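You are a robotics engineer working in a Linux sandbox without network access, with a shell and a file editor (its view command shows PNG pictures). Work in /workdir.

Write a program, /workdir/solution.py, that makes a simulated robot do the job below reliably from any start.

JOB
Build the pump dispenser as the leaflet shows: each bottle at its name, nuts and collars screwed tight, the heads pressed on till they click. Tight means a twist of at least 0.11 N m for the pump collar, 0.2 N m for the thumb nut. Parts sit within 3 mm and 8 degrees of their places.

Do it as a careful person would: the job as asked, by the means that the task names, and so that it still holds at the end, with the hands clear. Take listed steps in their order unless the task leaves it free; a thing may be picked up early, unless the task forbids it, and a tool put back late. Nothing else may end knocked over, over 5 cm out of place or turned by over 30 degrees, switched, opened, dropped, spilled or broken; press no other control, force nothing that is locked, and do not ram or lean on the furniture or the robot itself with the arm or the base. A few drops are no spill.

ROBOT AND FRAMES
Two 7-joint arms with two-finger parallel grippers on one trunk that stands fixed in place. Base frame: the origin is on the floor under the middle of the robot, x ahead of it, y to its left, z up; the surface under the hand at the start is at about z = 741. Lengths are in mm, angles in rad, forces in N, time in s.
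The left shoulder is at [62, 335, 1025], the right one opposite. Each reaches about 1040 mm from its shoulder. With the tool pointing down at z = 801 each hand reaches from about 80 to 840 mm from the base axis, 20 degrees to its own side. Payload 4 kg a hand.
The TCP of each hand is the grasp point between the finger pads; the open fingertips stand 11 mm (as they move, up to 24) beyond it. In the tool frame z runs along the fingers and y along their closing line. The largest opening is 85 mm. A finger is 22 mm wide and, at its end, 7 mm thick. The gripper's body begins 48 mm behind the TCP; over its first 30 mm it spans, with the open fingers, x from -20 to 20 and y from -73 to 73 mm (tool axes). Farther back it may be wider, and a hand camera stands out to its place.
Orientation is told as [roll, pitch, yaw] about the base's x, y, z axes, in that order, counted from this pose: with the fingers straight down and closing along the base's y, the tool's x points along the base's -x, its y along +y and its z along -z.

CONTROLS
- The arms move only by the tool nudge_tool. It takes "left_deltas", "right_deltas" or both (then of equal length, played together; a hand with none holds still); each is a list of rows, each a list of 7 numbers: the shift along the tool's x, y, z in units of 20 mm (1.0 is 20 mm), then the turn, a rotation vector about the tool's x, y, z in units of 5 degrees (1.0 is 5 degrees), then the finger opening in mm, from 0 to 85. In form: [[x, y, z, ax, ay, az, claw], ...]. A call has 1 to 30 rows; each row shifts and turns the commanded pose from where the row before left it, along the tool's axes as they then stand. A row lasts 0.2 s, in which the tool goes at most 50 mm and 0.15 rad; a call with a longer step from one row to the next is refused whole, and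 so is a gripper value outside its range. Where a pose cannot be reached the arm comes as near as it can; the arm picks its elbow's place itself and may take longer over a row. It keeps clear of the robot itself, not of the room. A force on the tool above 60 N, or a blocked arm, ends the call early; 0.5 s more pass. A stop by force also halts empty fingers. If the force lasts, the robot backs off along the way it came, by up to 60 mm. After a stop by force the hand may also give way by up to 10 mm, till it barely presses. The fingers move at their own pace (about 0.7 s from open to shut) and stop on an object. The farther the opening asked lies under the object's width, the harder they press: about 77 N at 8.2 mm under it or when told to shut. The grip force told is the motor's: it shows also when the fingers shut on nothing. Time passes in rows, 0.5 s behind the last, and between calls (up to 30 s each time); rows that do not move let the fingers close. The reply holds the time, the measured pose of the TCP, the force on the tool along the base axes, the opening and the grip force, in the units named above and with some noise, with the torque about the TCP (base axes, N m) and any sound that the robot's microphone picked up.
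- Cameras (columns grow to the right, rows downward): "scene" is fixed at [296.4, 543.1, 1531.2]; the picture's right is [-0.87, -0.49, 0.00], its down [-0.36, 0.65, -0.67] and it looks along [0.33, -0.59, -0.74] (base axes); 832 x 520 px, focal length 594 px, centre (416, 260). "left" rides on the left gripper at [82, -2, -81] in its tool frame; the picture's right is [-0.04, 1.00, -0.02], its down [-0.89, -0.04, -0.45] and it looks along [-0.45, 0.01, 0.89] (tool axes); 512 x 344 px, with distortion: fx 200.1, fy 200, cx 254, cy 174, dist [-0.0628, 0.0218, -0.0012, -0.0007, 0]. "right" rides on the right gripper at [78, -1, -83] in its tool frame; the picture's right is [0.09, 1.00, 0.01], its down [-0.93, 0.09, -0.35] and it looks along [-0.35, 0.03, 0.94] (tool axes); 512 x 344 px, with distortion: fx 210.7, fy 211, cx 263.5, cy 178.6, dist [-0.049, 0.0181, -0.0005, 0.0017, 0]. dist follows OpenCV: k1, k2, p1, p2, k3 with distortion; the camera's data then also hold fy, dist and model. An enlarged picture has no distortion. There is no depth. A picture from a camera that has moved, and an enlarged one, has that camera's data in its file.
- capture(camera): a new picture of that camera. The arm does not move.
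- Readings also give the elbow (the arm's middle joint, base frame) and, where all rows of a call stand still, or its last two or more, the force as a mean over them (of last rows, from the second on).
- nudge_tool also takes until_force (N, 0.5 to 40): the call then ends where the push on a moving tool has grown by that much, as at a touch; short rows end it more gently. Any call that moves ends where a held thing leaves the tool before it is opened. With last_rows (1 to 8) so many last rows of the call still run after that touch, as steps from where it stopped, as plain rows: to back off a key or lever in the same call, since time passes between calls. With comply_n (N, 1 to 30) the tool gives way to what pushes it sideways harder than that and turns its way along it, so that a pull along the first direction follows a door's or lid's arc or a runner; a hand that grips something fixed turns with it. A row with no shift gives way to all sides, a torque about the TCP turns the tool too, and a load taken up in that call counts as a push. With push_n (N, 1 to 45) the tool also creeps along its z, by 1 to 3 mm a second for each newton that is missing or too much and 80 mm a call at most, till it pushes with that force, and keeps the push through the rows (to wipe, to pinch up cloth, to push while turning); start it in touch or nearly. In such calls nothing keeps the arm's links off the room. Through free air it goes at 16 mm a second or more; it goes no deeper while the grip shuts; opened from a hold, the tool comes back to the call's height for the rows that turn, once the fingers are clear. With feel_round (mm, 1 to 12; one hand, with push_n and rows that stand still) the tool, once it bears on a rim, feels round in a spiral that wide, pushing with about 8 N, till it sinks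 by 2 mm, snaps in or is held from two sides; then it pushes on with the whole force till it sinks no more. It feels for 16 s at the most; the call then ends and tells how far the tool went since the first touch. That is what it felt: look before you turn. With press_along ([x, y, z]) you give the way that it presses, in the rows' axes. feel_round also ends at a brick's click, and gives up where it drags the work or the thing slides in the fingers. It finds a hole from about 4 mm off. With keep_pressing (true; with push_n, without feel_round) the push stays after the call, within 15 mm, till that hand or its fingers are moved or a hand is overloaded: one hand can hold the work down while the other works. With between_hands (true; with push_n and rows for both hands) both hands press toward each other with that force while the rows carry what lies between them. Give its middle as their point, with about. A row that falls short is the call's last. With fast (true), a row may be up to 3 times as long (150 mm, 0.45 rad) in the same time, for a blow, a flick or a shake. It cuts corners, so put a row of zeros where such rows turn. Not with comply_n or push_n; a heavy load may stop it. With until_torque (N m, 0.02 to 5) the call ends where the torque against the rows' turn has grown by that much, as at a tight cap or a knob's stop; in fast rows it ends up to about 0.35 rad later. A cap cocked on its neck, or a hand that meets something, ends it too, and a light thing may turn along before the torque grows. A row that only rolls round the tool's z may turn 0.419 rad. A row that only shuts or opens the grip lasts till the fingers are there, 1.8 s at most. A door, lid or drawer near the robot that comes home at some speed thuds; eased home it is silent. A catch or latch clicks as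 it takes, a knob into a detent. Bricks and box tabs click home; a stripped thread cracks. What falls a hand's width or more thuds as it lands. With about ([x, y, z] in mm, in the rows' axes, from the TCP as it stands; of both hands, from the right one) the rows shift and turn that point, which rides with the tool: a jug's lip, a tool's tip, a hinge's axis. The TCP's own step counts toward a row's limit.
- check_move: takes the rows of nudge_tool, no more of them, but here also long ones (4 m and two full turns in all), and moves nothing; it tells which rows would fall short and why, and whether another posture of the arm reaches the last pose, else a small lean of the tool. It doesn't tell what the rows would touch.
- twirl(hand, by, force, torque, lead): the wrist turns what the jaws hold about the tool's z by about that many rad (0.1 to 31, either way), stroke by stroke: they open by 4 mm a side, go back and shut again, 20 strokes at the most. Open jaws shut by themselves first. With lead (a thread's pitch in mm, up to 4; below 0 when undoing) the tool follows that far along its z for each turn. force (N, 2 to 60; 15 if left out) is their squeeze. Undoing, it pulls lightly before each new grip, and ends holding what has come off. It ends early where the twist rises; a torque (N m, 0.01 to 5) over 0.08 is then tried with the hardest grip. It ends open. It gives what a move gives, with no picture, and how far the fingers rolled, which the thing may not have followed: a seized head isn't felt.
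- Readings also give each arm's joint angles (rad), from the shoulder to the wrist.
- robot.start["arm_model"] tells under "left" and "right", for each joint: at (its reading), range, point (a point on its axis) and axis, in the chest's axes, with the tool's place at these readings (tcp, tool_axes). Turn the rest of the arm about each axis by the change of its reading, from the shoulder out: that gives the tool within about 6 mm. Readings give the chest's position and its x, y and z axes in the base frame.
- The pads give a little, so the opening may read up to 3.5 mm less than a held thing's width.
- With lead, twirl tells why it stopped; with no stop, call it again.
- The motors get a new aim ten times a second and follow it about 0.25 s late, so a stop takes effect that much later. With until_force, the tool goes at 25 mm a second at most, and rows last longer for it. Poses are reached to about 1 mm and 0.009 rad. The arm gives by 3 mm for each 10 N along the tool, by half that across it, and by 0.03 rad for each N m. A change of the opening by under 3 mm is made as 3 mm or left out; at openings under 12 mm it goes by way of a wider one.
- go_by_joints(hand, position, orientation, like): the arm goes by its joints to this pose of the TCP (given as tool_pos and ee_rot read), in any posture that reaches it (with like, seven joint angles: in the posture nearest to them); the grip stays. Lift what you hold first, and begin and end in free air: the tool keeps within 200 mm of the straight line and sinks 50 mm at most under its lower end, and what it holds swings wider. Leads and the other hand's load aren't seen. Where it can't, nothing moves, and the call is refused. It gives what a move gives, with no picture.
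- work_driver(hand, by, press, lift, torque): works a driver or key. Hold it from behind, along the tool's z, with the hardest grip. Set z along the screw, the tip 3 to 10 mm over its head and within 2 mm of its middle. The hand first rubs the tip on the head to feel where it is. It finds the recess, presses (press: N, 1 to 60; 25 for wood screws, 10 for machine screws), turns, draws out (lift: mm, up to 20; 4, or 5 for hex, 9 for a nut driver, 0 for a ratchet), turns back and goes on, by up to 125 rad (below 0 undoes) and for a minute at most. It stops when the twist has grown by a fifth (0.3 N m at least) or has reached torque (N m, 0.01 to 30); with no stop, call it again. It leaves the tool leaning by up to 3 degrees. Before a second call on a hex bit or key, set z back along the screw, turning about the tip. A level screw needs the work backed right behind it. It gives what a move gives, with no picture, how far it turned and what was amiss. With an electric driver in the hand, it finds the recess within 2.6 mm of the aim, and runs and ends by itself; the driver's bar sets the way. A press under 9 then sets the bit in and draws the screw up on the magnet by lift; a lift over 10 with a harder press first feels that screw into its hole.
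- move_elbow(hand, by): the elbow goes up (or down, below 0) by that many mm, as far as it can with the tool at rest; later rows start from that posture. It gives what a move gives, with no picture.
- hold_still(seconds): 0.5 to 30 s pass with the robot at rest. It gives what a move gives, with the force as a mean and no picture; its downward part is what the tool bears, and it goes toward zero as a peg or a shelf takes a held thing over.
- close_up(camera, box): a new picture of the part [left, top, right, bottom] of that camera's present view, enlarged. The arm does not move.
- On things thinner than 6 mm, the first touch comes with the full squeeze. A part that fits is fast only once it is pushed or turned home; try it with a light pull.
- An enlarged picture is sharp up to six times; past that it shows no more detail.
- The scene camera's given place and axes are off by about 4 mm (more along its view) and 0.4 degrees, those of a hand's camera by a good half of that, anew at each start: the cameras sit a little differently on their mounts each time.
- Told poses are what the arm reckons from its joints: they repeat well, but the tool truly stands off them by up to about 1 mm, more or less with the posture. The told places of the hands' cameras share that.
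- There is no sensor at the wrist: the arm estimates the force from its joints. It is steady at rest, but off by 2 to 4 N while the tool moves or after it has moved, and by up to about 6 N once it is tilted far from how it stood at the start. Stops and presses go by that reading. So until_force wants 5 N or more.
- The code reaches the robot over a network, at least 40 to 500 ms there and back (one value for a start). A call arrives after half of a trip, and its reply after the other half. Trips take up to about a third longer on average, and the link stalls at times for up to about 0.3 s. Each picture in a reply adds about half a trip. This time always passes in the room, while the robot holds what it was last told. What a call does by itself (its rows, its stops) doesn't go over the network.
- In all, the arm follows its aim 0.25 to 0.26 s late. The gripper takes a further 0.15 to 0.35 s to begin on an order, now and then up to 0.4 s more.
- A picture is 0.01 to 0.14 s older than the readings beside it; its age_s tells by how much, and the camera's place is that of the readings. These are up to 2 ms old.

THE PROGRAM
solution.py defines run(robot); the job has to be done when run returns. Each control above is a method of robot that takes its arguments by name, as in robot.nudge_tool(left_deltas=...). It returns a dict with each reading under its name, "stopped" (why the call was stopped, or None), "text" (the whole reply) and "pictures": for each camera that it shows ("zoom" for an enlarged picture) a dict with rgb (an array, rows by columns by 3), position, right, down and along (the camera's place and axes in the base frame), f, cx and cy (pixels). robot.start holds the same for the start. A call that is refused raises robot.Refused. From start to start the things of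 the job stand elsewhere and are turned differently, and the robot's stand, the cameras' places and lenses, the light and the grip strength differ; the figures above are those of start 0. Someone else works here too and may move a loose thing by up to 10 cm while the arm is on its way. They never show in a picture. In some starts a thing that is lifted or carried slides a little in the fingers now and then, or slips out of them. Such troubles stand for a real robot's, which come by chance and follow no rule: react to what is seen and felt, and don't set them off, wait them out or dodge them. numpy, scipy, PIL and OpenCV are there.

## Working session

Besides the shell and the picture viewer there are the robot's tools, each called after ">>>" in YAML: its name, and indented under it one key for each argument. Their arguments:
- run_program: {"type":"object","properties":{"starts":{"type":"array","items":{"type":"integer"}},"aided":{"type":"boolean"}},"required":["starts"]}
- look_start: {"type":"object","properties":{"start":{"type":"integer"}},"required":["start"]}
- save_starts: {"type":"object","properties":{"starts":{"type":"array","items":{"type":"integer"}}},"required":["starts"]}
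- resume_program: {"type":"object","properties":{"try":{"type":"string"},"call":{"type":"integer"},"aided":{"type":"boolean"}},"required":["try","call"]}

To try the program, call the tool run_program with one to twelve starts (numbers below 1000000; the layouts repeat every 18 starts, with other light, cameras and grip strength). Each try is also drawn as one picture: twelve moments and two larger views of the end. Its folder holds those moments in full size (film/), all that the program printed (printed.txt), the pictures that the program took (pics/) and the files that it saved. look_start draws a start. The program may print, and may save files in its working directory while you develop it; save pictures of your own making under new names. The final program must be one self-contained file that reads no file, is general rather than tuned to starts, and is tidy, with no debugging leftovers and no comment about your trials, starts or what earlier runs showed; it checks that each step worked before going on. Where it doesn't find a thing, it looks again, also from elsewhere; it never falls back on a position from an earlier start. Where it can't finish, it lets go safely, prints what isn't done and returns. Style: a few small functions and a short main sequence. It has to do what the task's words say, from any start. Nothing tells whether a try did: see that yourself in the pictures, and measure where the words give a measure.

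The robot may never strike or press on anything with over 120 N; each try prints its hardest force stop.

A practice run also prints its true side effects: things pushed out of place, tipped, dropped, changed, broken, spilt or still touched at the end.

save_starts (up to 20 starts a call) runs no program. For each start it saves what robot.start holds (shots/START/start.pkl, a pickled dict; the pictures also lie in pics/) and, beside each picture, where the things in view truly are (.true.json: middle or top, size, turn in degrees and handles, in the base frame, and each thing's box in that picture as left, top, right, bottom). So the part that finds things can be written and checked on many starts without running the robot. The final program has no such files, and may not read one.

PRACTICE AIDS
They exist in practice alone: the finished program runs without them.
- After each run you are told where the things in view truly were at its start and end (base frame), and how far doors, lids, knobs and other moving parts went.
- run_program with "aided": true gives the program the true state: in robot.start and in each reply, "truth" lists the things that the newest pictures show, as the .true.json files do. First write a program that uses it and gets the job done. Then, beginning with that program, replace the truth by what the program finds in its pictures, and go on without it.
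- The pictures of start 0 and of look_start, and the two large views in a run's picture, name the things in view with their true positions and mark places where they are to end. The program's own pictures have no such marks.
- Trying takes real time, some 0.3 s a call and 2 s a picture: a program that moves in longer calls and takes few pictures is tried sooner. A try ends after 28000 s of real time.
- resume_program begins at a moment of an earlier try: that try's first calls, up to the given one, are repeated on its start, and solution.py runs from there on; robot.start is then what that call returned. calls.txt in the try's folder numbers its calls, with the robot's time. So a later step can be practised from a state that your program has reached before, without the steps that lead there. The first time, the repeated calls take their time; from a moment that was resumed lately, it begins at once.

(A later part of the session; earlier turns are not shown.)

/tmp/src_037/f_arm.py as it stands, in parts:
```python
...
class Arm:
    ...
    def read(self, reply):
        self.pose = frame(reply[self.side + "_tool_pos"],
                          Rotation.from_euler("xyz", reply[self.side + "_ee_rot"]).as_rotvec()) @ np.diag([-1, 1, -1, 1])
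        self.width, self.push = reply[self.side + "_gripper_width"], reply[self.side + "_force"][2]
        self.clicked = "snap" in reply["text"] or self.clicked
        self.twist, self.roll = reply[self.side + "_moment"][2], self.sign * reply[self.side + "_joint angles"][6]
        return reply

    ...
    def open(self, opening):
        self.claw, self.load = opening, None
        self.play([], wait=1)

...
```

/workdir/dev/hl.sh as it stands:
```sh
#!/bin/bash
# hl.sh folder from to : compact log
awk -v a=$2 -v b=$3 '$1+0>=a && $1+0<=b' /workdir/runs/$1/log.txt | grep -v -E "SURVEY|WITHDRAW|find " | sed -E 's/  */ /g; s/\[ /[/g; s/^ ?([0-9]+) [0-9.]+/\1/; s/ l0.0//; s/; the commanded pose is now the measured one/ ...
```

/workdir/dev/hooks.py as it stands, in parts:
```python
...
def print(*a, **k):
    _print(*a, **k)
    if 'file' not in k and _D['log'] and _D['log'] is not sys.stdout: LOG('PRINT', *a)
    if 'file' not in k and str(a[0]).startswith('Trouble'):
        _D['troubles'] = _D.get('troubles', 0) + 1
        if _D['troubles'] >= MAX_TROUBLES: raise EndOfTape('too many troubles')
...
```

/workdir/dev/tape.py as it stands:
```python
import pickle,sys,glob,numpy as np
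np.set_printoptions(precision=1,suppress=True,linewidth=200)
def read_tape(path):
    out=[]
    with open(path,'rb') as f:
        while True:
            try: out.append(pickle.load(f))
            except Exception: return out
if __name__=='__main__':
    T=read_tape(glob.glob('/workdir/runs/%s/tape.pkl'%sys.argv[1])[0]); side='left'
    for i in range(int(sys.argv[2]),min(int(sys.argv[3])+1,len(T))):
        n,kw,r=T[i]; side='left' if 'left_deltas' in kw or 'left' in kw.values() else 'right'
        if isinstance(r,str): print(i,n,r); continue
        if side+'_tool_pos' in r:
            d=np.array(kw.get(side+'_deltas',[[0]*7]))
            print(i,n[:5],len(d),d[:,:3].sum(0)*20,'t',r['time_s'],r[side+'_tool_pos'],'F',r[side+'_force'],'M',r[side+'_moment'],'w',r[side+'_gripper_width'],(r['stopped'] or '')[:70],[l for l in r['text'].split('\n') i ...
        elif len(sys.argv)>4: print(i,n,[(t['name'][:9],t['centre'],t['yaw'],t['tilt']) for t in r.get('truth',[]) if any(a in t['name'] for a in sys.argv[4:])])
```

```bash
cd /workdir && cat src/g_plan.py; cat dev/hooks.py; cat dev/build.sh
```

```text
# ---------------------------------------------------------------- planning

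SPARE = 16  # how much wider than a part the fingers open
Plan = namedtuple("Plan", "arm grip goal")


class Bench:
    """What is known of the room: the arms, the table, the things by name, and the seats of the fitted ones."""

    def __init__(self, robot):
        self.robot, self.arms = robot, [Arm(robot, side) for side in ("left", "right")]
        self.things, self.seats, self.missing, self.failed = {}, {}, set(), []
        self.table, self.scale, self.bar_rest, self.in_hand = 760.0, 1.0, None, None

    def others(self, *names):
        return [thing for name, thing in self.things.items() if name not in (*names, *self.missing, self.in_hand)]

    @property
    def anchor(self):
        """The name of what shows best where the stand is."""
        return "bar 1" if "bar 1" in self.seats else "stand"

    def seat(self, kind, place, above=0.0):
        return self.things["stand"].pose @ frame(np.multiply((place, 0, PARTS[kind].seat + above), self.scale))

    def goals(self, kind, place):
        return [self.seat(kind, place, PARTS[kind].stroke) @ upright((0, 0, 0), yaw)
                for yaw in np.radians(PARTS[kind].turns)]

    def found(self, name, thing):
        self.things[name] = thing
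        self.missing.discard(name)

    def fitted(self, name, thing):
        self.things[name], self.seats[name] = thing, inverse(self.things["stand"].pose) @ thing.pose

    def move_stand(self, pose):
        pose = upright((*pose[:2, 3], self.table), heading(pose[:, 0]))
        for name, seat in [("stand", np.eye(4)), *self.seats.items()]:
            self.things[name] = self.things[name].posed(pose @ seat)

    def gaps(self, poses, points, others, floor=0.0):
        """For each tool pose, how far the points that ride with the tool keep from the things and the table."""
        points = points @ np.transpose(poses, (0, 2, 1))[:, :3, :3] + np.array(poses)[:, None, :3, 3]
        return np.min([points[..., 2].min(1) - self.table - floor] + [thing.gap(points) for thing in others], 0)


def cheapest(options, costs, extra):
    """The option whose cost and extra cost are least together, or None."""
    best, least = None, np.inf
    for number in np.argsort(costs):
        if costs[number] >= least - 0.2:
            break
        cost = costs[number] + extra(options[number])
        if cost < least:
            best, least = options[number], cost
    return best


def crowding(bench, pose, opening, others):
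    """How tight it is for the hand to come down to a pose: 0 with room to spare, infinite if it would touch."""
    gap = bench.gaps([raised(pose, z) for z in (0, 15, 40)], hand_points(opening), others).min()
    if gap < 0.4 or bench.gaps([raised(pose, z) for z in range(55, 140, 15)], hand_points(opening), others).min() < 4:
        return np.inf
    repeats = sum(length(apply(inverse(pose) @ tried, (40, 0, 0)) - (40, 0, 0)) < 25 for tried in bench.failed)
    return (max(7 - gap, 0) / 4) ** 2 + 1.5 * repeats


def easiest(bench, choices, opening, others):
    """Of some pairs of an arm and a pose, the best to work in."""
    choice = cheapest(choices, [arm.strain(pose) for arm, pose in choices],
                      lambda choice: crowding(bench, choice[1], opening, others))
    if choice is None:
        raise Trouble("no hand can get there")
    return choice


def direct_plan(bench, thing, goals, others):
    """The best arm, grip and goal to take a thing to one of the goals in one go, or None."""
    (grips, shallow), opening = all_grips(thing.kind, thing.scale), width_of(thing) + SPARE
    poses = np.array([thing.pose, *goals])[:, None] @ grips
    tilts = np.arccos(np.clip(-poses[..., 2, 2], -1, 1))
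    lowest = np.einsum("...i,bci->...bci", poses[..., 2, :3], hand_boxes(opening)).min(-2).sum(-1).min(-1)
    awkward = (tilts / 0.6) ** 2 + (np.maximum(tilts - 0.9, 0) / 0.12) ** 2
    awkward[(lowest + poses[..., 2, 3] < bench.table) | (tilts > 1.2)] = np.inf
    lifted = raised(poses, PARTS[thing.kind].entry + 15)
    strains = np.array([(arm.strain(poses) + arm.strain(lifted) + awkward) / 2 for arm in bench.arms])
    costs = strains[:, :1] + strains[:, 1:] + shallow / 2
    options = np.argwhere(np.isfinite(costs))
    tight = lru_cache(None)(lambda where, grip: crowding(bench, poses[where, grip], opening, others))

    def extra(option):
        at_start = tight(0, option[2])
        return at_start if np.isinf(at_start) else at_start + tight(option[1] + 1, option[2])

    best = cheapest(options, costs[tuple(options.T)], extra)
    return None if best is None else Plan(bench.arms[best[0]], grips[best[2]], goals[best[1]])


def free_spot(bench, others):
    """A clear spot on the table, within easy reach of both arms."""
    spots = np.mgrid[420:620:10, -260:260:10, 0:1].reshape(3, -1).T + (0, 0, bench.table)
    room = np.min([thing.gap(spots[:, None] + (0, 0, 5), 90) for thing in others], 0)
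    room = np.minimum(room, length(spots - bench.bar_rest) - 80)
    return spots[(room - 0.2 * length(spots[:, :2] - (520, 0))).argmax()]


def plan_for(bench, name, goals):
    """How to take a thing to one of the goals or, if no grip allows that, to a better rest on the table first."""
    thing, others = bench.things[name], bench.others(name)
    plan = (thing.stands or thing.kind == "pump") and direct_plan(bench, thing, goals, others)
    if plan:
        return plan, True
    spot = free_spot(bench, others)
    for rest, spread in itertools.product(PARTS[thing.kind].rests, (1, 3)):
        handy = np.pi if rest[0] else heading(goals[0][:, 0])
        stops = [at_rest(thing, rest, spot, handy + 0.5 * step).pose for step in range(-spread, spread + 1)]
        plan = direct_plan(bench, thing, stops, others)
        if plan:
            return plan, False
    return None, False


def raking(bench, name):
    """The arm, its pose with shut fingertips on a thing, and the way along which to drag that into the open."""
    thing, others = bench.things[name], bench.others(name)
    pieces = [thing.point([outline(solid, 3.0)[0] + (0, 0, z) for z in (0, solid.high - solid.low)]).reshape(-1, 3)
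              for solid in SHAPES[thing.kind].solids]
    poses = [hand_pose((*piece.mean(0)[:2], piece[:, 2].max()), yaw, tilt) @ frame((9 * np.sign(tilt), 0, -fingertip(0)))
             for piece in pieces for yaw in np.radians(ANY) for tilt in np.arange(-3, 4) * 0.25]
    holds = [(arm, pose, arm.strain(pose) - 3 * -pose[2, 2] + length(pose[:2, 3] - thing.middle[:2]) / 50)
             for arm in bench.arms for pose in poses if np.isfinite(arm.strain(raised(pose, 30)))]
    holds = [(arm, pose, cost + crowding(bench, pose, 0, others)) for arm, pose, cost in holds]
    ways = [apply(upright((0, 0, 0), yaw), (far, 0, 0)) for yaw in np.radians(ANY) for far in (50, 100)]
    gaps = np.array([[min(other.gap(thing.surface + way * t, 50) for other in others) for t in np.linspace(0, 1, 8)]
                     for way in ways])
    tolls = [way[0] / 40 - gap[-1] / 20 + max(min(gap[0], 0) - gap.min(), 0) for way, gap in zip(ways, gaps)]

    def blocked(option):
        arm, pose, way = option
        poses = np.array(glide(pose, shifted(pose, way), 12))
        return 0 if np.isfinite(arm.strain(poses)).all() and bench.gaps(poses, hand_points(0), others).min() > 1 else np.inf

    best = cheapest([(arm, pose, way) for arm, pose, _ in holds for way in ways],
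                    [cost + toll for _, _, cost in holds for toll in tolls], blocked)
    if best is None:
        raise Trouble(f"no hand can get at the {name}")
    return best


def carried_points(arm):
    points = hand_points(round(min(max(arm.width, arm.claw), 85)))
    return np.vstack([points, arm.load.surface]) if arm.load else points


def route(bench, arm, goal):
    """A short way to the goal on which the hand and its load keep well clear of everything."""
    points, others, winding = carried_points(arm), bench.others(), arm.winding(goal)
    ends = np.array([arm.pose, goal])
    end_gaps = bench.gaps(ends, points, others, 12)

    def corner(pose, rise, back):
        return arm.within_reach(shifted(pose, (-back, 0, ends[:, 2, 3].max() + rise - pose[2, 3])))

    def way(corners, step):
        legs = zip([arm.pose] + corners, corners + [goal], [0, winding, 0] if corners else [winding])
        return [pose for start, end, turns in legs for pose in glide(start, end, step, turns) + [end]]

    def risk(corners):
        poses = np.array(way(corners, 12))
        wanted = np.minimum((end_gaps + 0.15 * length(poses[:, None, :3, 3] - ends[:, :3, 3])).min(1) - 1, 22)
        gaps = bench.gaps(poses, points, others, 12)
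        return (np.maximum(wanted - gaps, 0) ** 2).sum() / 200 if gaps.min() > min(3, end_gaps.min() - 1) else np.inf

    options = [[]] + [[corner(arm.pose, rise, first), corner(goal, rise, second)]
                      for rise in (0, 25, 50, 85, 120, 160, 210) for first in (0, 90) for second in (0, 90)]
    lengths = [length(np.diff([pose[:3, 3] for pose in [arm.pose, *corners, goal]], axis=0)).sum() for corners in options]
    corners = cheapest(options, np.divide(lengths, 300), risk)
    if corners is None:
        raise Trouble("there is no clear way for the hand")
    return way(corners, 35)


def go(bench, arm, goal, wait=0):
    """Takes a hand to a pose. The other one gets out of the way first, unless it steadies the stand."""
    for other in bench.arms:
        if other is not arm and "hand" not in bench.things and length((other.pose - other.home)[:3, 3]) > 20:
            other.play(route(bench, other, other.home))
    arm.play(route(bench, arm, goal), wait)


def stepped_back(pose, by=32):
    """The pose, shifted on its level so that the camera sees what was under the fingers."""
    return shifted(pose, -by * unit(pose[:3, 0] * (1, 1, 0)))


def lookout(bench, arm, pose, rise):
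    """A clear pose at least `rise` above the given one, from which the camera looks past the fingers at that."""
    poses = [arm.within_reach(stepped_back(raised(pose, rise + more))) for more in range(0, 160, 10)]
    return poses[np.minimum(bench.gaps(poses, carried_points(arm), bench.others()), 10).argmax()]


def screwing_poses(thing):
    return np.array([upright(thing.at) @ grip_on(thing, side, 0, 2) for side in np.radians(ANY)])


def steadying_pose(bench, arm, work):
    """Shut fingertips on the stand's corner on the arm's side, leaning away from a hand that turns above `work`."""
    corner, tip = bench.things["stand"].point((-124 * arm.sign, -27, 14)), fingertip(0)
    poses = [hand_pose(corner, yaw, tilt) @ frame(turn=(0, 0, spin))
             for yaw in np.radians(ANY) for tilt in (0.6, 0.75, 0.9, 1.05) for spin in np.radians(ANY[::2])]
    poses = np.array([shifted(pose, corner - tips[tips[:, 2] < tips[:, 2].min() + 1].mean(0)) for pose in poses
                      for tips in [apply(pose, list(itertools.product((-11, 11), (-7, 7), [tip])))]])
    wrists = arm.sign * (poses[:, 1, 3] - WRIST * poses[:, 1, 2] - work.at[1])
    room = Thing("twirl", upright(work.at), 1.0).gap(np.array([apply(pose, hand_points(0)[::4]) for pose in poses]), 70)

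    def tightness(pose):
        gap = bench.gaps([raised(pose, 12) @ frame((0, 0, -back)) for back in (0, 30, 60)], hand_points(0),
                         bench.others(), 14).min()
        gap = min(gap, bench.gaps([pose], hand_points(0), bench.others("stand"))[0])
        return (max(11 - gap, 0) / 4) ** 2 if gap > 2 else np.inf

    pose = cheapest(poses, arm.strain(poses) + ((70 - room) / 20) ** 2 + np.maximum(250 - wrists, 0) / 80, tightness)
    if pose is None:
        raise Trouble("there is no room to steady the stand")
    return pose


def overreach(bench, poses):
    """For poses of the stand, by how much its threads lie beyond an upright hand's reach. Each arm has its end."""
    wrists = [(x * bench.scale, 0, z * bench.scale + WRIST) for places, z in ((POSTS, 175), (POCKETS, 192)) for x in places]
    left, right = (length(np.array([apply(pose, wrists) for pose in poses]) - arm.shoulder) for arm in bench.arms)
    return np.c_[left[:, (0, 2)], right[:, (1, 4)], np.minimum(left, right)].max(1) - REACH


def better_stand_pose(bench):
    """The least move that brings the stand within reach without pushing other things."""
    stand, loose = bench.things["stand"], bench.others("stand", "leaflet", *bench.seats)
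    moves = np.array(list(itertools.product(range(-160, 1, 4), range(-48, 49, 8), range(-24, 25, 3))))
    poses = [upright(stand.at + (x, y, 0), stand.yaw + np.radians(yaw)) for x, y, yaw in moves]
    costs = length(moves * (1, 1, 1.5)) / 10 + np.where(overreach(bench, poses) > -10, np.inf, 0)
    points = np.vstack([thing.surface for thing in loose] + [(0, 0, 0)])

    def pushing(pose):
        return max(12 - min(stand.posed(step).gap(points) for step in glide(stand.pose, pose, 15)), 0) / 3

    pose = cheapest(poses, costs, pushing)
    if pose is None:
        raise Trouble("the stand is too far away")
    return pose




# ================= dev hooks =================
import pickle, time, os, traceback, sys
np.set_printoptions(precision=1, suppress=True, linewidth=200)
_D = dict(n=0, t=0.0, log=None, pic=0, truth=[], dir='.', bench=None, draw=True)
def LOG(*a):
    if 'nud' in _D: LOG('   nudges', *_D.pop('nud'))
    print('%4d %6.1f' % (_D['n'], _D['t']), *a, file=_D['log'], flush=True)
_print = print
MAX_TROUBLES = 4
def print(*a, **k):
    _print(*a, **k)
    if 'file' not in k and _D['log'] and _D['log'] is not sys.stdout: LOG('PRINT', *a)
    if 'file' not in k and str(a[0]).startswith('Trouble'):
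        _D['troubles'] = _D.get('troubles', 0) + 1
        if _D['troubles'] >= MAX_TROUBLES: raise EndOfTape('too many troubles')
class EndOfTape(BaseException): pass
def read_tape(path):
    out = []
    with open(path, 'rb') as f:
        while True:
            try: out.append(pickle.load(f))
            except Exception: return out
class Proxy:
    def __init__(s, robot, tape=None, upto=0):
        s._r, s._tape, s._upto = robot, tape, upto
        s.Refused = robot.Refused if robot else type('Refused', (Exception,), {})
        s.start = tape[0][2] if tape else robot.start
        s._f = open('tape.pkl', 'wb') if robot else None
        s._save('start', {}, s.start)
    def _save(s, name, kw, r):
        if s._f: pickle.dump((name, kw, r if isinstance(r, str) else dict(r)), s._f); s._f.flush()
    def __getattr__(s, name):
        def call(**kw):
            _D['n'] += 1
            if s._tape and _D['n'] <= s._upto:
                if _D['n'] >= len(s._tape): raise EndOfTape('end')
                nm, _, r = s._tape[_D['n']]
                if nm != name: raise EndOfTape('diverged at %d: %s vs %s' % (_D['n'], nm, name))
            elif s._r is None: raise EndOfTape('upto')
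            else:
                try: r = getattr(s._r, name)(**kw)
                except s.Refused as e: r = str(e)
            s._save(name, kw, r)
            if isinstance(r, str): LOG('REFUSED', name, r); raise s.Refused(r)
            _D['t'] = r.get('time_s', _D['t'])
            if r.get('truth') and r.get('pictures'): _D['truth'] = r['truth']; _jumps(r['truth'])
            if 'feel_round' in kw: LOG('   round', [l for l in r['text'].split('\n') if 'touch' in l or 'fe' in l[:30]])
            extra = [l[:110] for l in r['text'].split('\n') if 'heard' in l or 'reach' in l or 'short' in l]
            if name == 'twirl': LOG('   twirl', kw['torque'], 'rolled', r.get('fingers rolled'), 'z', r[kw['hand'] + '_tool_pos'][2], (r['stopped'] or '')[-50:], extra or '')
            elif extra or (r.get('stopped') and 'until_force' not in kw): LOG('   !', name, r.get('stopped'), extra)
            return r
        return call
def _jumps(T):
    known = _D.setdefault('known', []); b = _D['bench']
    hands = [a.held.middle for a in b.arms if a.load] if b else []
    for t in T:
        c = np.array(t['centre'])
        if any(length(c - h) < 25 for h in hands): continue
        if not any(k['name'] == t['name'] and length(c - k['centre']) < 12 and abs(k['tilt'] - t['tilt']) < 10 for k in known):
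            known.append(t)
            if sum(k['name'] == t['name'] for k in known) > {'dip': 3, 'pum': 3, 'thu': 2}.get(t['name'][:3], 1) and not (b and any(length(x.middle - c) < 16 and abs(np.degrees(x.lean) - t['tilt']) < 10 for x in b.things.values())):
                LOG('TRUTH', t['name'], t['centre'], 'yaw', t['yaw'], 'tilt', t['tilt'])
def _desc(x):
    if isinstance(x, Thing): return '%s@%s y%.1f l%.1f' % (x.kind, x.at if x.stands else x.middle, np.degrees(x.yaw if abs(x.pose[2, 2]) > .9 else heading(x.pose[:, 2])), np.degrees(x.lean))
    if isinstance(x, Plan): return '%s side%d tilt%d' % (x.arm.side, round(np.degrees(wrapped(heading(x.grip[:, 1]) + np.pi / 2))), round(np.degrees(np.arctan2(x.grip[2, 0], -x.grip[2, 2]))))
    if isinstance(x, Arm): return x.side
    if type(x) is tuple and len(x) == 2: return '%s %.2f' % (_desc(x[0]), x[1])
    if isinstance(x, (str, int, float, bool, np.bool_)): return str(x)
    return ''
def _trace(name, result=False):
    f = globals()[name]
    def g(*a, **k):
        if a and isinstance(a[0], Bench): _D['bench'] = a[0]
        LOG(name.upper(), *filter(None, map(_desc, a)))
        r = f(*a, **k)
        if result: LOG('  ->', _desc(r))
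        return r
    globals()[name] = g
def _overlay(view, things, others, label):
    if not _D['draw']: return
    im = (255 * (view.rgb / 255.) ** .75).astype('u1')[:, :, ::-1].copy()
    im[(view.open == 0) & (np.indices(view.open.shape).sum(0) % 6 == 0)] = (255, 0, 255)
    for t, col in zip(things, ((0, 0, 255), (0, 255, 0))):
        p, w = shown_edges(view, t, others)
        for u in view.project(t.point(p)): cv2.circle(im, tuple(int(v) for v in np.round(u)), 1, col, -1)
    cv2.putText(im, '%d %s' % (_D['n'], label), (4, 16), 0, .55, (255, 255, 0), 2)
    os.makedirs(_D['dir'] + '/dbg', exist_ok=True)
    cv2.imwrite(_D['dir'] + '/dbg/%04d_%s.jpg' % (_D['n'], label.split()[0] + '_' + things[0].kind), im)
_fit = fit
def fit(thing, views, freedom, reach=3.0, others=(), axes=None):
    r = _fit(thing, views, freedom, reach, others, axes)
    if axes is not None and len(views) == 1:
        if freedom[0] > 1: thing = _D['held']
        _D['held'] = thing
        d = inverse(axes) @ r[0].pose @ inverse(thing.pose) @ axes
        LOG('   hand', thing.kind, 'shift', d[:3, 3], 'turn', np.degrees(turn_of(d)), 'share %.2f' % r[1])
        for t in _D['truth'] if freedom[0] > 1 else []:
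            if length(np.array(t['centre']) - thing.middle) < 30 and {'pump': 'dip'}.get(thing.kind, thing.kind) in t['name']:
                LOG('      true in tool', apply(inverse(axes), t['centre']), 'yaw %d' % np.degrees(wrapped(np.radians(t['yaw']) - heading(axes[:, 0]))), 'tilt', t['tilt'])
        _overlay(views[0], [thing, r[0]], others, '%s %.2f' % ('slid' if freedom[0] > 1 else 'hand', r[1]))
    return r
_recognise = recognise
def recognise(guess, views, spread, swing, others=(), level=False):
    r = _recognise(guess, views, spread, swing, others, level)
    if len(views) == 1:
        LOG('   see', _desc(r[0]), 'moved', r[0].at - guess.at, '%.1f' % np.degrees(wrapped(r[0].yaw - guess.yaw)), 'share %.2f' % r[1])
        _overlay(views[0], [guess, r[0]], others, 'see %.2f' % r[1])
    return r
_find = find
def find(sample, *a, **k):
    r = _find(sample, *a, **k); 
    if len(a) < 4 or k: LOG('   find', *['%s %.2f |' % (_desc(t), s) for t, s in sorted(r, key=lambda p: -p[1])[:4 if a[1] > 5 else 1]])
    return r
_suspects = suspects
def suspects(*a):
    t0 = time.time(); r = _suspects(*a); LOG('   suspects %.0fs' % (time.time() - t0), *['%s %.2f |' % (_desc(t), s) for t, s in r[:3]]); return r
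_feel = Arm.feel_to
def _feel_to(s, goal, *a, **k):
    r = _feel(s, goal, *a, **k); LOG('   feel', r, 'off', s.pose[:3, 3] - goal[:3, 3], 'push', s.push); return r
Arm.feel_to = _feel_to
_shut = Arm.shut
def _shut2(s): _shut(s); LOG('   shut', s.width, 'at', s.pose[:3, 3], 'roll %.1f' % s.roll)
Arm.shut = _shut2
_nudge = Arm.nudge
def _nudge2(s, down=0., turn=0.):
    r = _nudge(s, down, turn); _D.setdefault('nud', []).append('%.2f' % s.twist if turn else '[%+d z%.1f F%.0f%s]' % (down, s.pose[2, 3], s.push, ' SNAP' * ('snap' in r['text'])))
    return r
Arm.nudge = _nudge2
for _n in 'take_stock survey pick_up set_down draw_stand_near insert screw_down fit_part withdraw park steady_stand track_down rake_out'.split():
    if _n in globals(): _trace(_n)
for _n in 'tighten'.split():
    if _n in globals(): _trace(_n, True)
_look = Arm.look
def _look2(s, *a, **k):
    v = _look(s, *a, **k); b = _D['bench']
    with open(_D['dir'] + '/looks.pkl', 'ab') as f:
        pickle.dump(dict(n=_D['n'], side=s.side, err=s.mount_error, pose=s.pose, width=s.width, load=s.load and tuple(s.load), args=a, kw=k,
                         things={n: tuple(t) for n, t in b.things.items()}, missing=set(b.missing), seats=dict(b.seats), table=b.table, truth=_D['truth']), f)
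    return v
Arm.look = _look2
_run = run
def run(robot):
    _D['log'] = open('log.txt', 'w'); t0 = time.time()
    tape = read_tape('/workdir/runs/%s/tape.pkl' % RESUME[0]) if RESUME else None
    try: _run(Proxy(robot, tape, RESUME[1] if RESUME else 0))
    except EndOfTape as e: LOG('CUT', e); _print('cut:', e)
    except BaseException: LOG(traceback.format_exc()); _print(traceback.format_exc()[-600:])
    LOG('END real %.0f' % (time.time() - t0))
def replay(folder, upto=10 ** 9, log=None, draw=False):
    _D.update(log=log or open(os.devnull, 'w'), dir='/tmp', n=0, draw=draw)
    try: _run(Proxy(None, read_tape('/workdir/runs/%s/tape.pkl' % folder), upto))
    except EndOfTape as e: _print('tape:', e)
    return _D['bench']
RESUME = None
#!/bin/bash
# build.sh final | dev [extra python line]
cd /workdir; cat src/*.py > solution.py
if [ "$1" != final ]; then cat dev/hooks.py >> solution.py; shift; for l in "$@"; do if [ -f "$l" ]; then cat "$l"; else echo "$l"; fi >> solution.py; done; fi
python3 -c "import ast;ast.parse(open('solution.py').read())" && wc -l solution.py
```

```bash
cd /workdir && cat dev/h3.py dev/lib.py dev/x_drop.py; ls runs | tail -40; nproc; dev/hl.sh 037_start15 561 625
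```

```text
exec(open('/workdir/dev/lib.py').read())
ims=[]
for d in sys.argv[2:]:
    for L,a,v in looks(d,lambda L:len(L['args'])>0):
        if L['kw'].get('at_load'):
            if a.load.kind!=sys.argv[1]: continue
            t,s=fit(a.held,[v],(.5,.5,.5,.3,.5,.3,0),1.2,axes=a.pose); o=()
        else:
            n=min(L['things'],key=lambda n:length(L['things'][n].face-L['args'][0]) if SHAPES[L['things'][n].kind].rims else 999)
            if L['things'][n].kind!=sys.argv[1]: continue
            o=[t for m,t in L['things'].items() if m!=n]
            t,s=recognise(L['things'][n],[v],8,10,o)
        print(d,L['n'],L['kw'],'%.2f'%s)
        im=draw(v,[t],2,o); c=((v.project(t.middle)+.5)*2).astype(int); im=cv2.copyMakeBorder(im,300,300,300,300,0)[c[1]+60:c[1]+540,c[0]+60:c[0]+540].copy()
        cv2.putText(im,'%d %.2f'%(L['n'],s),(4,16),0,.55,(255,255,0),2); ims.append(im)
tile(ims[:12],4,k=.8)
import glob,pickle,time,sys
for _f in sorted(glob.glob('/workdir/src/*.py')): exec(compile(open(_f).read(),_f,'exec'))
np.set_printoptions(precision=2,suppress=True,linewidth=200)
def draw(view,things,k=1,others=(),col=(0,255,0)):
    im=cv2.resize((255*(view.rgb/255.)**.75).astype('u1')[:,:,::-1].copy(),None,fx=k,fy=k,interpolation=cv2.INTER_CUBIC)
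    for t in things:
        p,w=shown_edges(view,t,others)
        for u in (view.project(t.point(p))+.5)*k-.5: cv2.circle(im,tuple(np.round(u).astype(int)),0,col,-1)
    return im
def tile(ims,cols,out='/tmp/a.png',k=1):
    h=max(i.shape[0] for i in ims); w=max(i.shape[1] for i in ims); M=np.zeros((h*((len(ims)+cols-1)//cols),w*cols,3),'u1')
    for n,i in enumerate(ims): M[n//cols*h:n//cols*h+i.shape[0],n%cols*w:n%cols*w+i.shape[1]]=i
    cv2.imwrite(out,cv2.resize(M,None,fx=k,fy=k,interpolation=cv2.INTER_AREA))
def mkview(c,e=np.eye(4)):
    v=View(c,e)
    for lo,hi in hand_boxes(c['width'])[:5]:
        m=np.sign(hi-lo)*3; v.hide(apply(c['tool'],list(itertools.product(*zip(lo-m,hi+m)))))
    return v
sys.path.insert(0,'/workdir/dev'); from tr import truth
NAMES={'stand':'stand','bottle':'bottle','bar':'bar','nut':'nut','pump':'dip','collar':'collar','head':'head','rack':'rack'}
def true_things(T):
    k=[t for t in T if 'stand' in t['name']][0]['size'][0]/270; out=[]
    for t in T:
        kind=[a for a,b in NAMES.items() if b in t['name']][0]
        p=upright([*t['centre'][:2],t['centre'][2]-t['size'][2]/2],np.radians(t['yaw']))
        if kind=='head': p=p@frame((0,12.25*k,0))
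        out.append(Thing(kind,p,k))
    return out
from tape import read_tape
class _Bot:
    def __init__(s,tape): s.start=tape[0][2]; s.reply=None
    def close_up(s,**k): return s.reply
    capture=close_up
def looks(folder,want=lambda L:True):
    """yields (L, arm, view) with the current code"""
    tape=read_tape(f'/workdir/runs/{folder}/tape.pkl'); bot=_Bot(tape); arms={s:Arm(bot,s) for s in('left','right')}
    for L in read_tape(f'/workdir/runs/{folder}/looks.pkl'):
        if not want(L): continue
        a=arms[L['side']]; a.mount_error,a.pose,a.width=L['err'],L['pose'],L['width']; a.load=L['load'] and Thing(*L['load']); bot.reply=tape[L['n']][2]
        L['things']={n:Thing(*t) for n,t in L['things'].items()}
        yield L,a,a.look(*L['args'],**L['kw'])
# dev only: let each part fall once on its way, and leave the threads loose
MAX_TROUBLES = 99
DROP = set(PARTS)
_rng = None
_dropped = set()
_insert = insert
def insert(bench, arm, name, place, feel_round):
    if name not in _dropped and (name in DROP or name.split()[0] in DROP): _dropped.add(name); _D['drop'] = arm
    return _insert(bench, arm, name, place, feel_round)
_play = Arm.play
def _play2(s, poses, wait=0, **k):
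    if _D.get('drop') is s:
        del _D['drop']; f = min(_rng.uniform(.1, 1.1), 1); n = max(1, int(f * len(poses)))
        _play(s, poses[:n]); LOG('DROP %.2f' % f, _desc(s.held)); load = s.load
        s.load, s.claw = None, width_of(load) + 8; _play(s, [], 3)
        _play(s, [raised(s.pose, 12), raised(s.pose, 25)]); s.claw = 0; _play(s, [], 1); s.load = load
        raise Trouble('dropped on purpose')
    return _play(s, poses, wait, **k)
Arm.play = _play2
def screw_down(bench, name, place): pass
def _run(robot):
    global _rng
    _rng = np.random.default_rng(int(robot.start['left_tool_pos'][0] * 10))
    bench = Bench(robot); persist(bench, take_stock); persist(bench, draw_stand_near)
    for name, kind, place in STEPS:
        base = PARTS[kind].base
        if base and name.replace(kind, base) not in bench.seats: continue
        for attempt in range(4):
            try:
                if attempt: withdraw(bench)
                fit_part(bench, name, kind, place); LOG('DONE', name); break
            except (Trouble, robot.Refused) as e:
                LOG('Trouble', e)
                if 'not to be seen' in str(e): attempt = 3
            if attempt == 3:
                LOG('GAVE UP', name); withdraw(bench); put_back(bench)
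                for n in list(bench.missing): bench.found(n, bench.things[n])
                break
    persist(bench, park)
011_start9
012_start11
013_start11
014_start11
015_start11
016_start11
017_start11
018_start11
019_start11
020_start11
021_start11
022_start11
023_start11
024_start11
025_start0
025_start3
026_start0
026_start1
026_start2
026_start3
027_start1
027_start2
028_start1
029_start1
029_start4
030_start5
030_start7
031_start7
032_start6
032_start9
033_start7
033_start9
034_start14
034_start17
035_start14
036_start14
037_start12
037_start15
037_start16
037_start3
2
561 nudges
561 see head@[650.9 -31.6 880.7] y-106.2 moved [1.2 2.1 0. ] 0.7 share 0.83
561 FIT_PART head 2 head 0
561 PICK_UP head 2 right side120 tilt15
563 see head@[754.6 -307.1 739.5] y-170.1 moved [0.6 -1. 0. ] 0.6 share 0.80
565 feel False off [-0.1 -0. -1. ] push 0.8
567 shut 20.6 at [751.8 -303.3 767.5] roll 1.0
570 INSERT right head 2 0 False
572 hand head shift [0.1 0.1 -0.1] turn [0. -0.1 -0.1] share 0.52
572 hand head shift [6.4 -0.6 -4. ] turn [0. -13.9 0. ] share 0.65
572 true in tool [-10.7 -5.1 8.6] yaw -119 tilt 1
573 see bar@[635. -85.4 839.9] y73.3 moved [0.2 -0.7 0. ] 0.1 share 0.67
574 see collar@[634.7 -85.9 849.6] y-31.7 moved [-0.3 -0.5 0. ] 0.0 share 0.95
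576 feel True off [1. 0.4 13. ] push 2.2
588 nudges [+4 z914.4 F6] [+4 z913.5 F10] [+4 z913.3 F14] [+4 z912.5 F18] [+4 z912.6 F23]
588 INSERT right head 2 0 True
590 hand head shift [-0.1 0.2 -0.1] turn [-0.1 0. 0.1] share 0.66
590 hand head shift [-8.7 0.1 9.2] turn [-0. -13.6 0. ] share 0.63
590 true in tool [-10.5 -4.7 9.4] yaw -118 tilt 14
591 see bar@[636. -84.3 839.9] y73.0 moved [1.3 1.6 0. ] -0.3 share 0.70
592 see collar@[636.4 -85. 849.6] y-32.0 moved [0.5 -0.6 0. ] 0.0 share 0.88
596 feel True off [0.6 0.3 12.7] push 3.3
599 nudges [+4 z914.4 F7] [+4 z913.5 F10]
599 round ['the right tool went since the first touch: [-1.0, 0.5, 0.0]']
617 nudges [+4 z913.4 F12] [+4 z913.0 F17] [+4 z911.4 F18] [+4 z911.3 F23] [+4 z909.2 F27] [+4 z909.2 F33] [+4 z908.5 F36] [+4 z908.4 F40]
617 ! nudge_tool None ['heard: snap']
620 PRINT Trouble: the part sticks fast
621 FIT_PART head 2 head 0
624 TRUTH pump head [626.0, -80.0, 888.0] yaw -106.0 tilt 13
```

```bash
cd /workdir; for d in runs/02[5-9]* runs/03*; do awk -v d=$(basename $d) '/ hand .* shift/{ if (p==$1) {k=prev; print d, k " || " $0; getline; if ($0 ~ /true in/) print "      ", $0}; p=$1; prev=$NF }' $d/log.txt 2>/dev/null; done | tr -s ' ' > /tmp/holds.txt; grep -c hand /tmp/holds.txt; python3 - <<'E'
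import re
L=open('/tmp/holds.txt').read().split('\n')
for i,l in enumerate(L):
    if ' hand ' in l:
        k=float(l.split()[1]); s=float(l.split()[-1])
        if s>k+0.07: print(l, '|', L[i+1][12:] if 'true' in L[i+1] else '')
E
```

```text
209
029_start1 0.57 || 166 334.4 hand nut shift [-1.6 0.4 3.9] turn [-0.1 1.1 -0. ] share 0.73 | rue in tool [0.6 0.3 9.2] yaw -79 tilt 179
029_start1 0.57 || 503 1426.2 hand head shift [ 2.1 0.3 -3.7] turn [ 0. 7.5 -0. ] share 0.72 | true in tool [-9.7 4.2 7.3] yaw -68 tilt 0
029_start1 0.57 || 513 1453.8 hand head shift [ 0.9 -0. -1.7] turn [ 0. -1. -0.] share 0.64 | true in tool [-9.9 4.5 7.5] yaw -68 tilt 8
029_start1 0.68 || 524 1482.3 hand head shift [ 3.2 -0.3 -5. ] turn [0. 2. 0.1] share 0.76 | true in tool [-10.5 4.2 7.5] yaw -68 tilt 7
029_start1 0.61 || 545 1537.9 hand head shift [ 1.4 -0.3 -1.5] turn [0. 0.2 0. ] share 0.71 | true in tool [-10.1 4. 8. ] yaw -69 tilt 7
029_start1 0.61 || 555 1565.2 hand head shift [ 1.5 0.1 -2.1] turn [ 0. 1. -0.] share 0.77 | true in tool [-10.2 3.9 7.8] yaw -69 tilt 7
029_start1 0.67 || 628 1705.2 hand head shift [-0.2 -0.2 0.9] turn [ 0. 2.3 -0. ] share 0.80 | true in tool [-9.8 4.1 7.7] yaw -69 tilt 5
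029_start1 0.66 || 709 1800.7 hand head shift [-1. 0.2 0.8] turn [-0. 2. 0.] share 0.78 | true in tool [-9.8 4.1 9.3] yaw -69 tilt 1
029_start4 0.87 || 142 332.5 hand nut shift [-1.9 0. 3. ] turn [-0. -0.5 0. ] share 0.98 | rue in tool [ 1.4 0.4 11.3] yaw 157 tilt 0
029_start4 0.75 || 451 1484.8 hand collar shift [-1.4 1. 1.4] turn [-0.1 -1. -0. ] share 0.90 | true in tool [-1.4 -0.4 7.9] yaw -115 tilt 0
029_start4 0.53 || 527 1710.2 hand head shift [ 2.2 0.4 -2.5] turn [0. 4.8 0. ] share 0.76 | true in tool [-13.8 -5.2 6.5] yaw -110 tilt 0
030_start5 0.43 || 102 244.8 hand bottle shift [-2.5 0.1 2.2] turn [-0.2 1. 0.2] share 0.55 | rue in tool [43.9 0.1 34.7] yaw 105 tilt 0
030_start5 0.54 || 175 406.4 hand bottle shift [-2.5 -0.5 4.6] turn [ 0.1 3. -0.1] share 0.71 | rue in tool [48.3 -0.1 31.8] yaw 67 tilt 1
030_start5 0.45 || 333 753.3 hand bar shift [-2.1 0. -0.8] turn [ 0.2 8. -0.3] share 0.92 | rue in tool [-4.8 -0.2 17. ] yaw 0 tilt 9
030_start5 0.75 || 422 934.3 hand nut shift [-1. 0.7 -0.4] turn [-0. 1.7 -0. ] share 0.86 | rue in tool [ 0.4 0.4 10.3] yaw 23 tilt 180
032_start6 0.32 || 810 1939.6 hand head shift [-8.8 -0.1 4. ] turn [ 0.1 10.7 -0. ] share 0.70 | true in tool [-9.7 8.1 6.6] yaw 126 tilt 178
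032_start6 0.30 || 843 1987.8 hand head shift [ 3.2 0. -3.7] turn [-0. -4.7 0. ] share 0.53 | true in tool [-9.8 -5.1 7.6] yaw 67 tilt 179
032_start6 0.46 || 884 2053.8 hand head shift [ 6.8 -0.1 -7.4] turn [ 0. -11.7 -0.1] share 0.58 | true in tool [-9.3 -5.4 5.3] yaw 66 tilt 177
032_start6 0.50 || 911 2104.9 hand head shift [-2.6 -0.1 5.1] turn [ 0.1 -7.1 -0. ] share 0.67 | true in tool [-6.6 -5.4 1.8] yaw 65 tilt 175
032_start6 0.40 || 925 2130.0 hand head shift [-0.6 -0.3 -3.1] turn [0. 7. 0.] share 0.63 | true in tool [-10.4 3.2 6.3] yaw 102 tilt 178
032_start6 0.32 || 1066 2452.1 hand head shift [-8. -0.6 1.5] turn [0.1 4.3 0. ] share 0.63 |  true in tool [-10.8 6.4 7.4] yaw 123 tilt 174
032_start6 0.24 || 1101 2509.0 hand head shift [-7.6 0.7 -1.2] turn [-0.1 5.5 -0. ] share 0.56 |  true in tool [-11. 6.8 6.7] yaw 124 tilt 177
032_start6 0.20 || 1259 2868.2 hand head shift [-7.2 -0.4 5. ] turn [0. 5.4 0. ] share 0.60 |  true in tool [-10.4 7.5 9.5] yaw 121 tilt 174
032_start6 0.66 || 1274 2898.4 hand head shift [ 1.1 0.3 -5. ] turn [-0.1 8.7 0.1] share 0.78 |  true in tool [ 0. -12.3 18. ] yaw -101 tilt 87
032_start6 0.64 || 1291 2937.1 hand head shift [-2.3 0.2 2.1] turn [0.1 2.4 0. ] share 0.76 |  true in tool [-6.3 13.1 19.9] yaw 13 tilt 7
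032_start6 0.60 || 1303 2958.9 hand head shift [-1.3 0.2 1.9] turn [ 0. -2.5 0. ] share 0.72 |  true in tool [-12.7 -4.6 8. ] yaw -106 tilt 0
032_start9 0.17 || 278 577.9 hand pump shift [ 2.5 -0. -0.8] turn [-0.1 -6.3 -0. ] share 0.77 | rue in tool [-17.9 -0.1 53.7] yaw 105 tilt 5
034_start14 0.57 || 118 241.7 hand bottle shift [-1.8 0.3 -3.1] turn [0. 2.7 0. ] share 0.92 | rue in tool [-16.7 0.4 47.4] yaw -75 tilt 2
034_start14 0.60 || 490 1404.4 hand head shift [-3.9 0.2 4. ] turn [ 0. -1. -0.] share 0.79 | true in tool [-10.3 -6.7 9.1] yaw -122 tilt 1
034_start14 0.69 || 509 1424.8 hand head shift [-2.3 -0.1 3.1] turn [-0. -1. 0.] share 0.82 | true in tool [-10.5 -6.1 9.5] yaw -122 tilt 1
034_start17 0.45 || 360 1011.6 hand pump shift [ 3.4 0.4 -3. ] turn [ 0. -0.4 0. ] share 0.75 | true in tool [-22.8 -0.7 49.2] yaw 96 tilt 0
034_start17 0.51 || 400 1086.8 hand pump shift [ 3. 0.7 -2.5] turn [-0. -3. 0.] share 0.63 | true in tool [-23.5 -0.3 48.5] yaw 129 tilt 1
034_start17 0.78 || 421 1124.5 hand collar shift [-1.3 -0. 1.8] turn [-0.1 -0.9 -0. ] share 0.93 | true in tool [ 0.2 -0.4 9.8] yaw -73 tilt 0
034_start17 0.87 || 470 1303.3 hand collar shift [-1.5 0.2 1.5] turn [-0. 0.4 -0. ] share 0.96 | true in tool [ 0.1 -0.5 9.6] yaw -69 tilt 0
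034_start17 0.71 || 516 1483.8 hand collar shift [-2.1 0.6 1.6] turn [-0. 1. -0.] share 0.85 | true in tool [ 0. -0.3 10.5] yaw -86 tilt 0
034_start17 0.58 || 611 1747.4 hand head shift [-1.5 -0.6 2.1] turn [ 0. -2.4 -0. ] share 0.67 | true in tool [-10.6 3. 7.6] yaw -75 tilt 0
037_start12 0.83 || 446 1434.7 hand collar shift [-1.7 -0.3 1.8] turn [0.1 0.6 0. ] share 0.92 | true in tool [-1.1 -0.3 9.8] yaw -141 tilt 0
037_start12 0.47 || 530 1677.3 hand head shift [-3.4 0.3 4.7] turn [-0.1 -0.2 -0. ] share 0.57 | true in tool [-11.8 3.3 7.7] yaw -76 tilt 0
037_start12 0.35 || 613 1898.2 hand head shift [-3.1 -0.5 7.5] turn [ 0.1 -14.7 -0.1] share 0.47 | true in tool [ 9.8 -6.6 12.7] yaw 122 tilt 0
037_start15 0.84 || 331 887.5 hand collar shift [-2.2 -0.6 2. ] turn [0. 0.3 0. ] share 0.96 | rue in tool [ 2.5 -0.1 13. ] yaw -171 tilt 0
037_start15 0.73 || 382 1064.6 hand collar shift [-3.9 -0.5 4.4] turn [ 0. -11.2 -0. ] share 0.86 | true in tool [-3.5 0.1 11.3] yaw -106 tilt 2
037_start15 0.58 || 481 1357.3 hand collar shift [-2. -0.3 2.2] turn [0.1 0.7 0. ] share 0.70 | true in tool [ 0.2 -0. 9.8] yaw -108 tilt 0
037_start15 0.53 || 541 1537.1 hand head shift [-2.7 -0.7 2.9] turn [ 0.1 -2.7 -0.1] share 0.67 | true in tool [-10.1 -5. 7.3] yaw -120 tilt 0
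037_start15 0.52 || 572 1587.0 hand head shift [ 6.4 -0.6 -4. ] turn [ 0. -13.9 0. ] share 0.65 | true in tool [-10.7 -5.1 8.6] yaw -119 tilt 1
037_start16 0.81 || 195 610.4 hand nut shift [-2.3 -1. 2.8] turn [ 0. -0.2 0. ] share 0.98 | rue in tool [-1.9 -0.2 9.3] yaw -114 tilt 1
037_start16 0.52 || 316 1026.0 hand collar shift [-0.7 0.3 1. ] turn [-0. 1.6 -0. ] share 0.71 | true in tool [-3.2 -0.3 13.1] yaw -84 tilt 0
037_start16 0.50 || 514 1643.1 hand head shift [-3.1 -0.7 4.5] turn [ 0.1 -1.1 -0. ] share 0.58 | true in tool [-12.1 2.6 9. ] yaw -75 tilt 0
037_start3 0.69 || 404 1187.1 hand collar shift [-1.6 0. 1.5] turn [-0.1 0.9 -0. ] share 0.82 | true in tool [ 0.6 -0.9 10.4] yaw -137 tilt 0
037_start3 0.65 || 571 1662.2 hand head shift [-1.8 0.6 1.8] turn [-0. -2.6 -0.1] share 0.84 | true in tool [11.7 6.4 8. ] yaw 60 tilt 0
037_start3 0.60 || 596 1697.2 hand head shift [-1.9 0.7 2. ] turn [ 0. -2.4 -0. ] share 0.77 | true in tool [-12.8 -0.9 7.9] yaw -91 tilt 1
037_start3 0.67 || 618 1728.0 hand head shift [-1.6 -0.3 2.1] turn [ 0. -2.7 0.3] share 0.85 | true in tool [-13.2 -0.4 8.9] yaw -92 tilt 0
```

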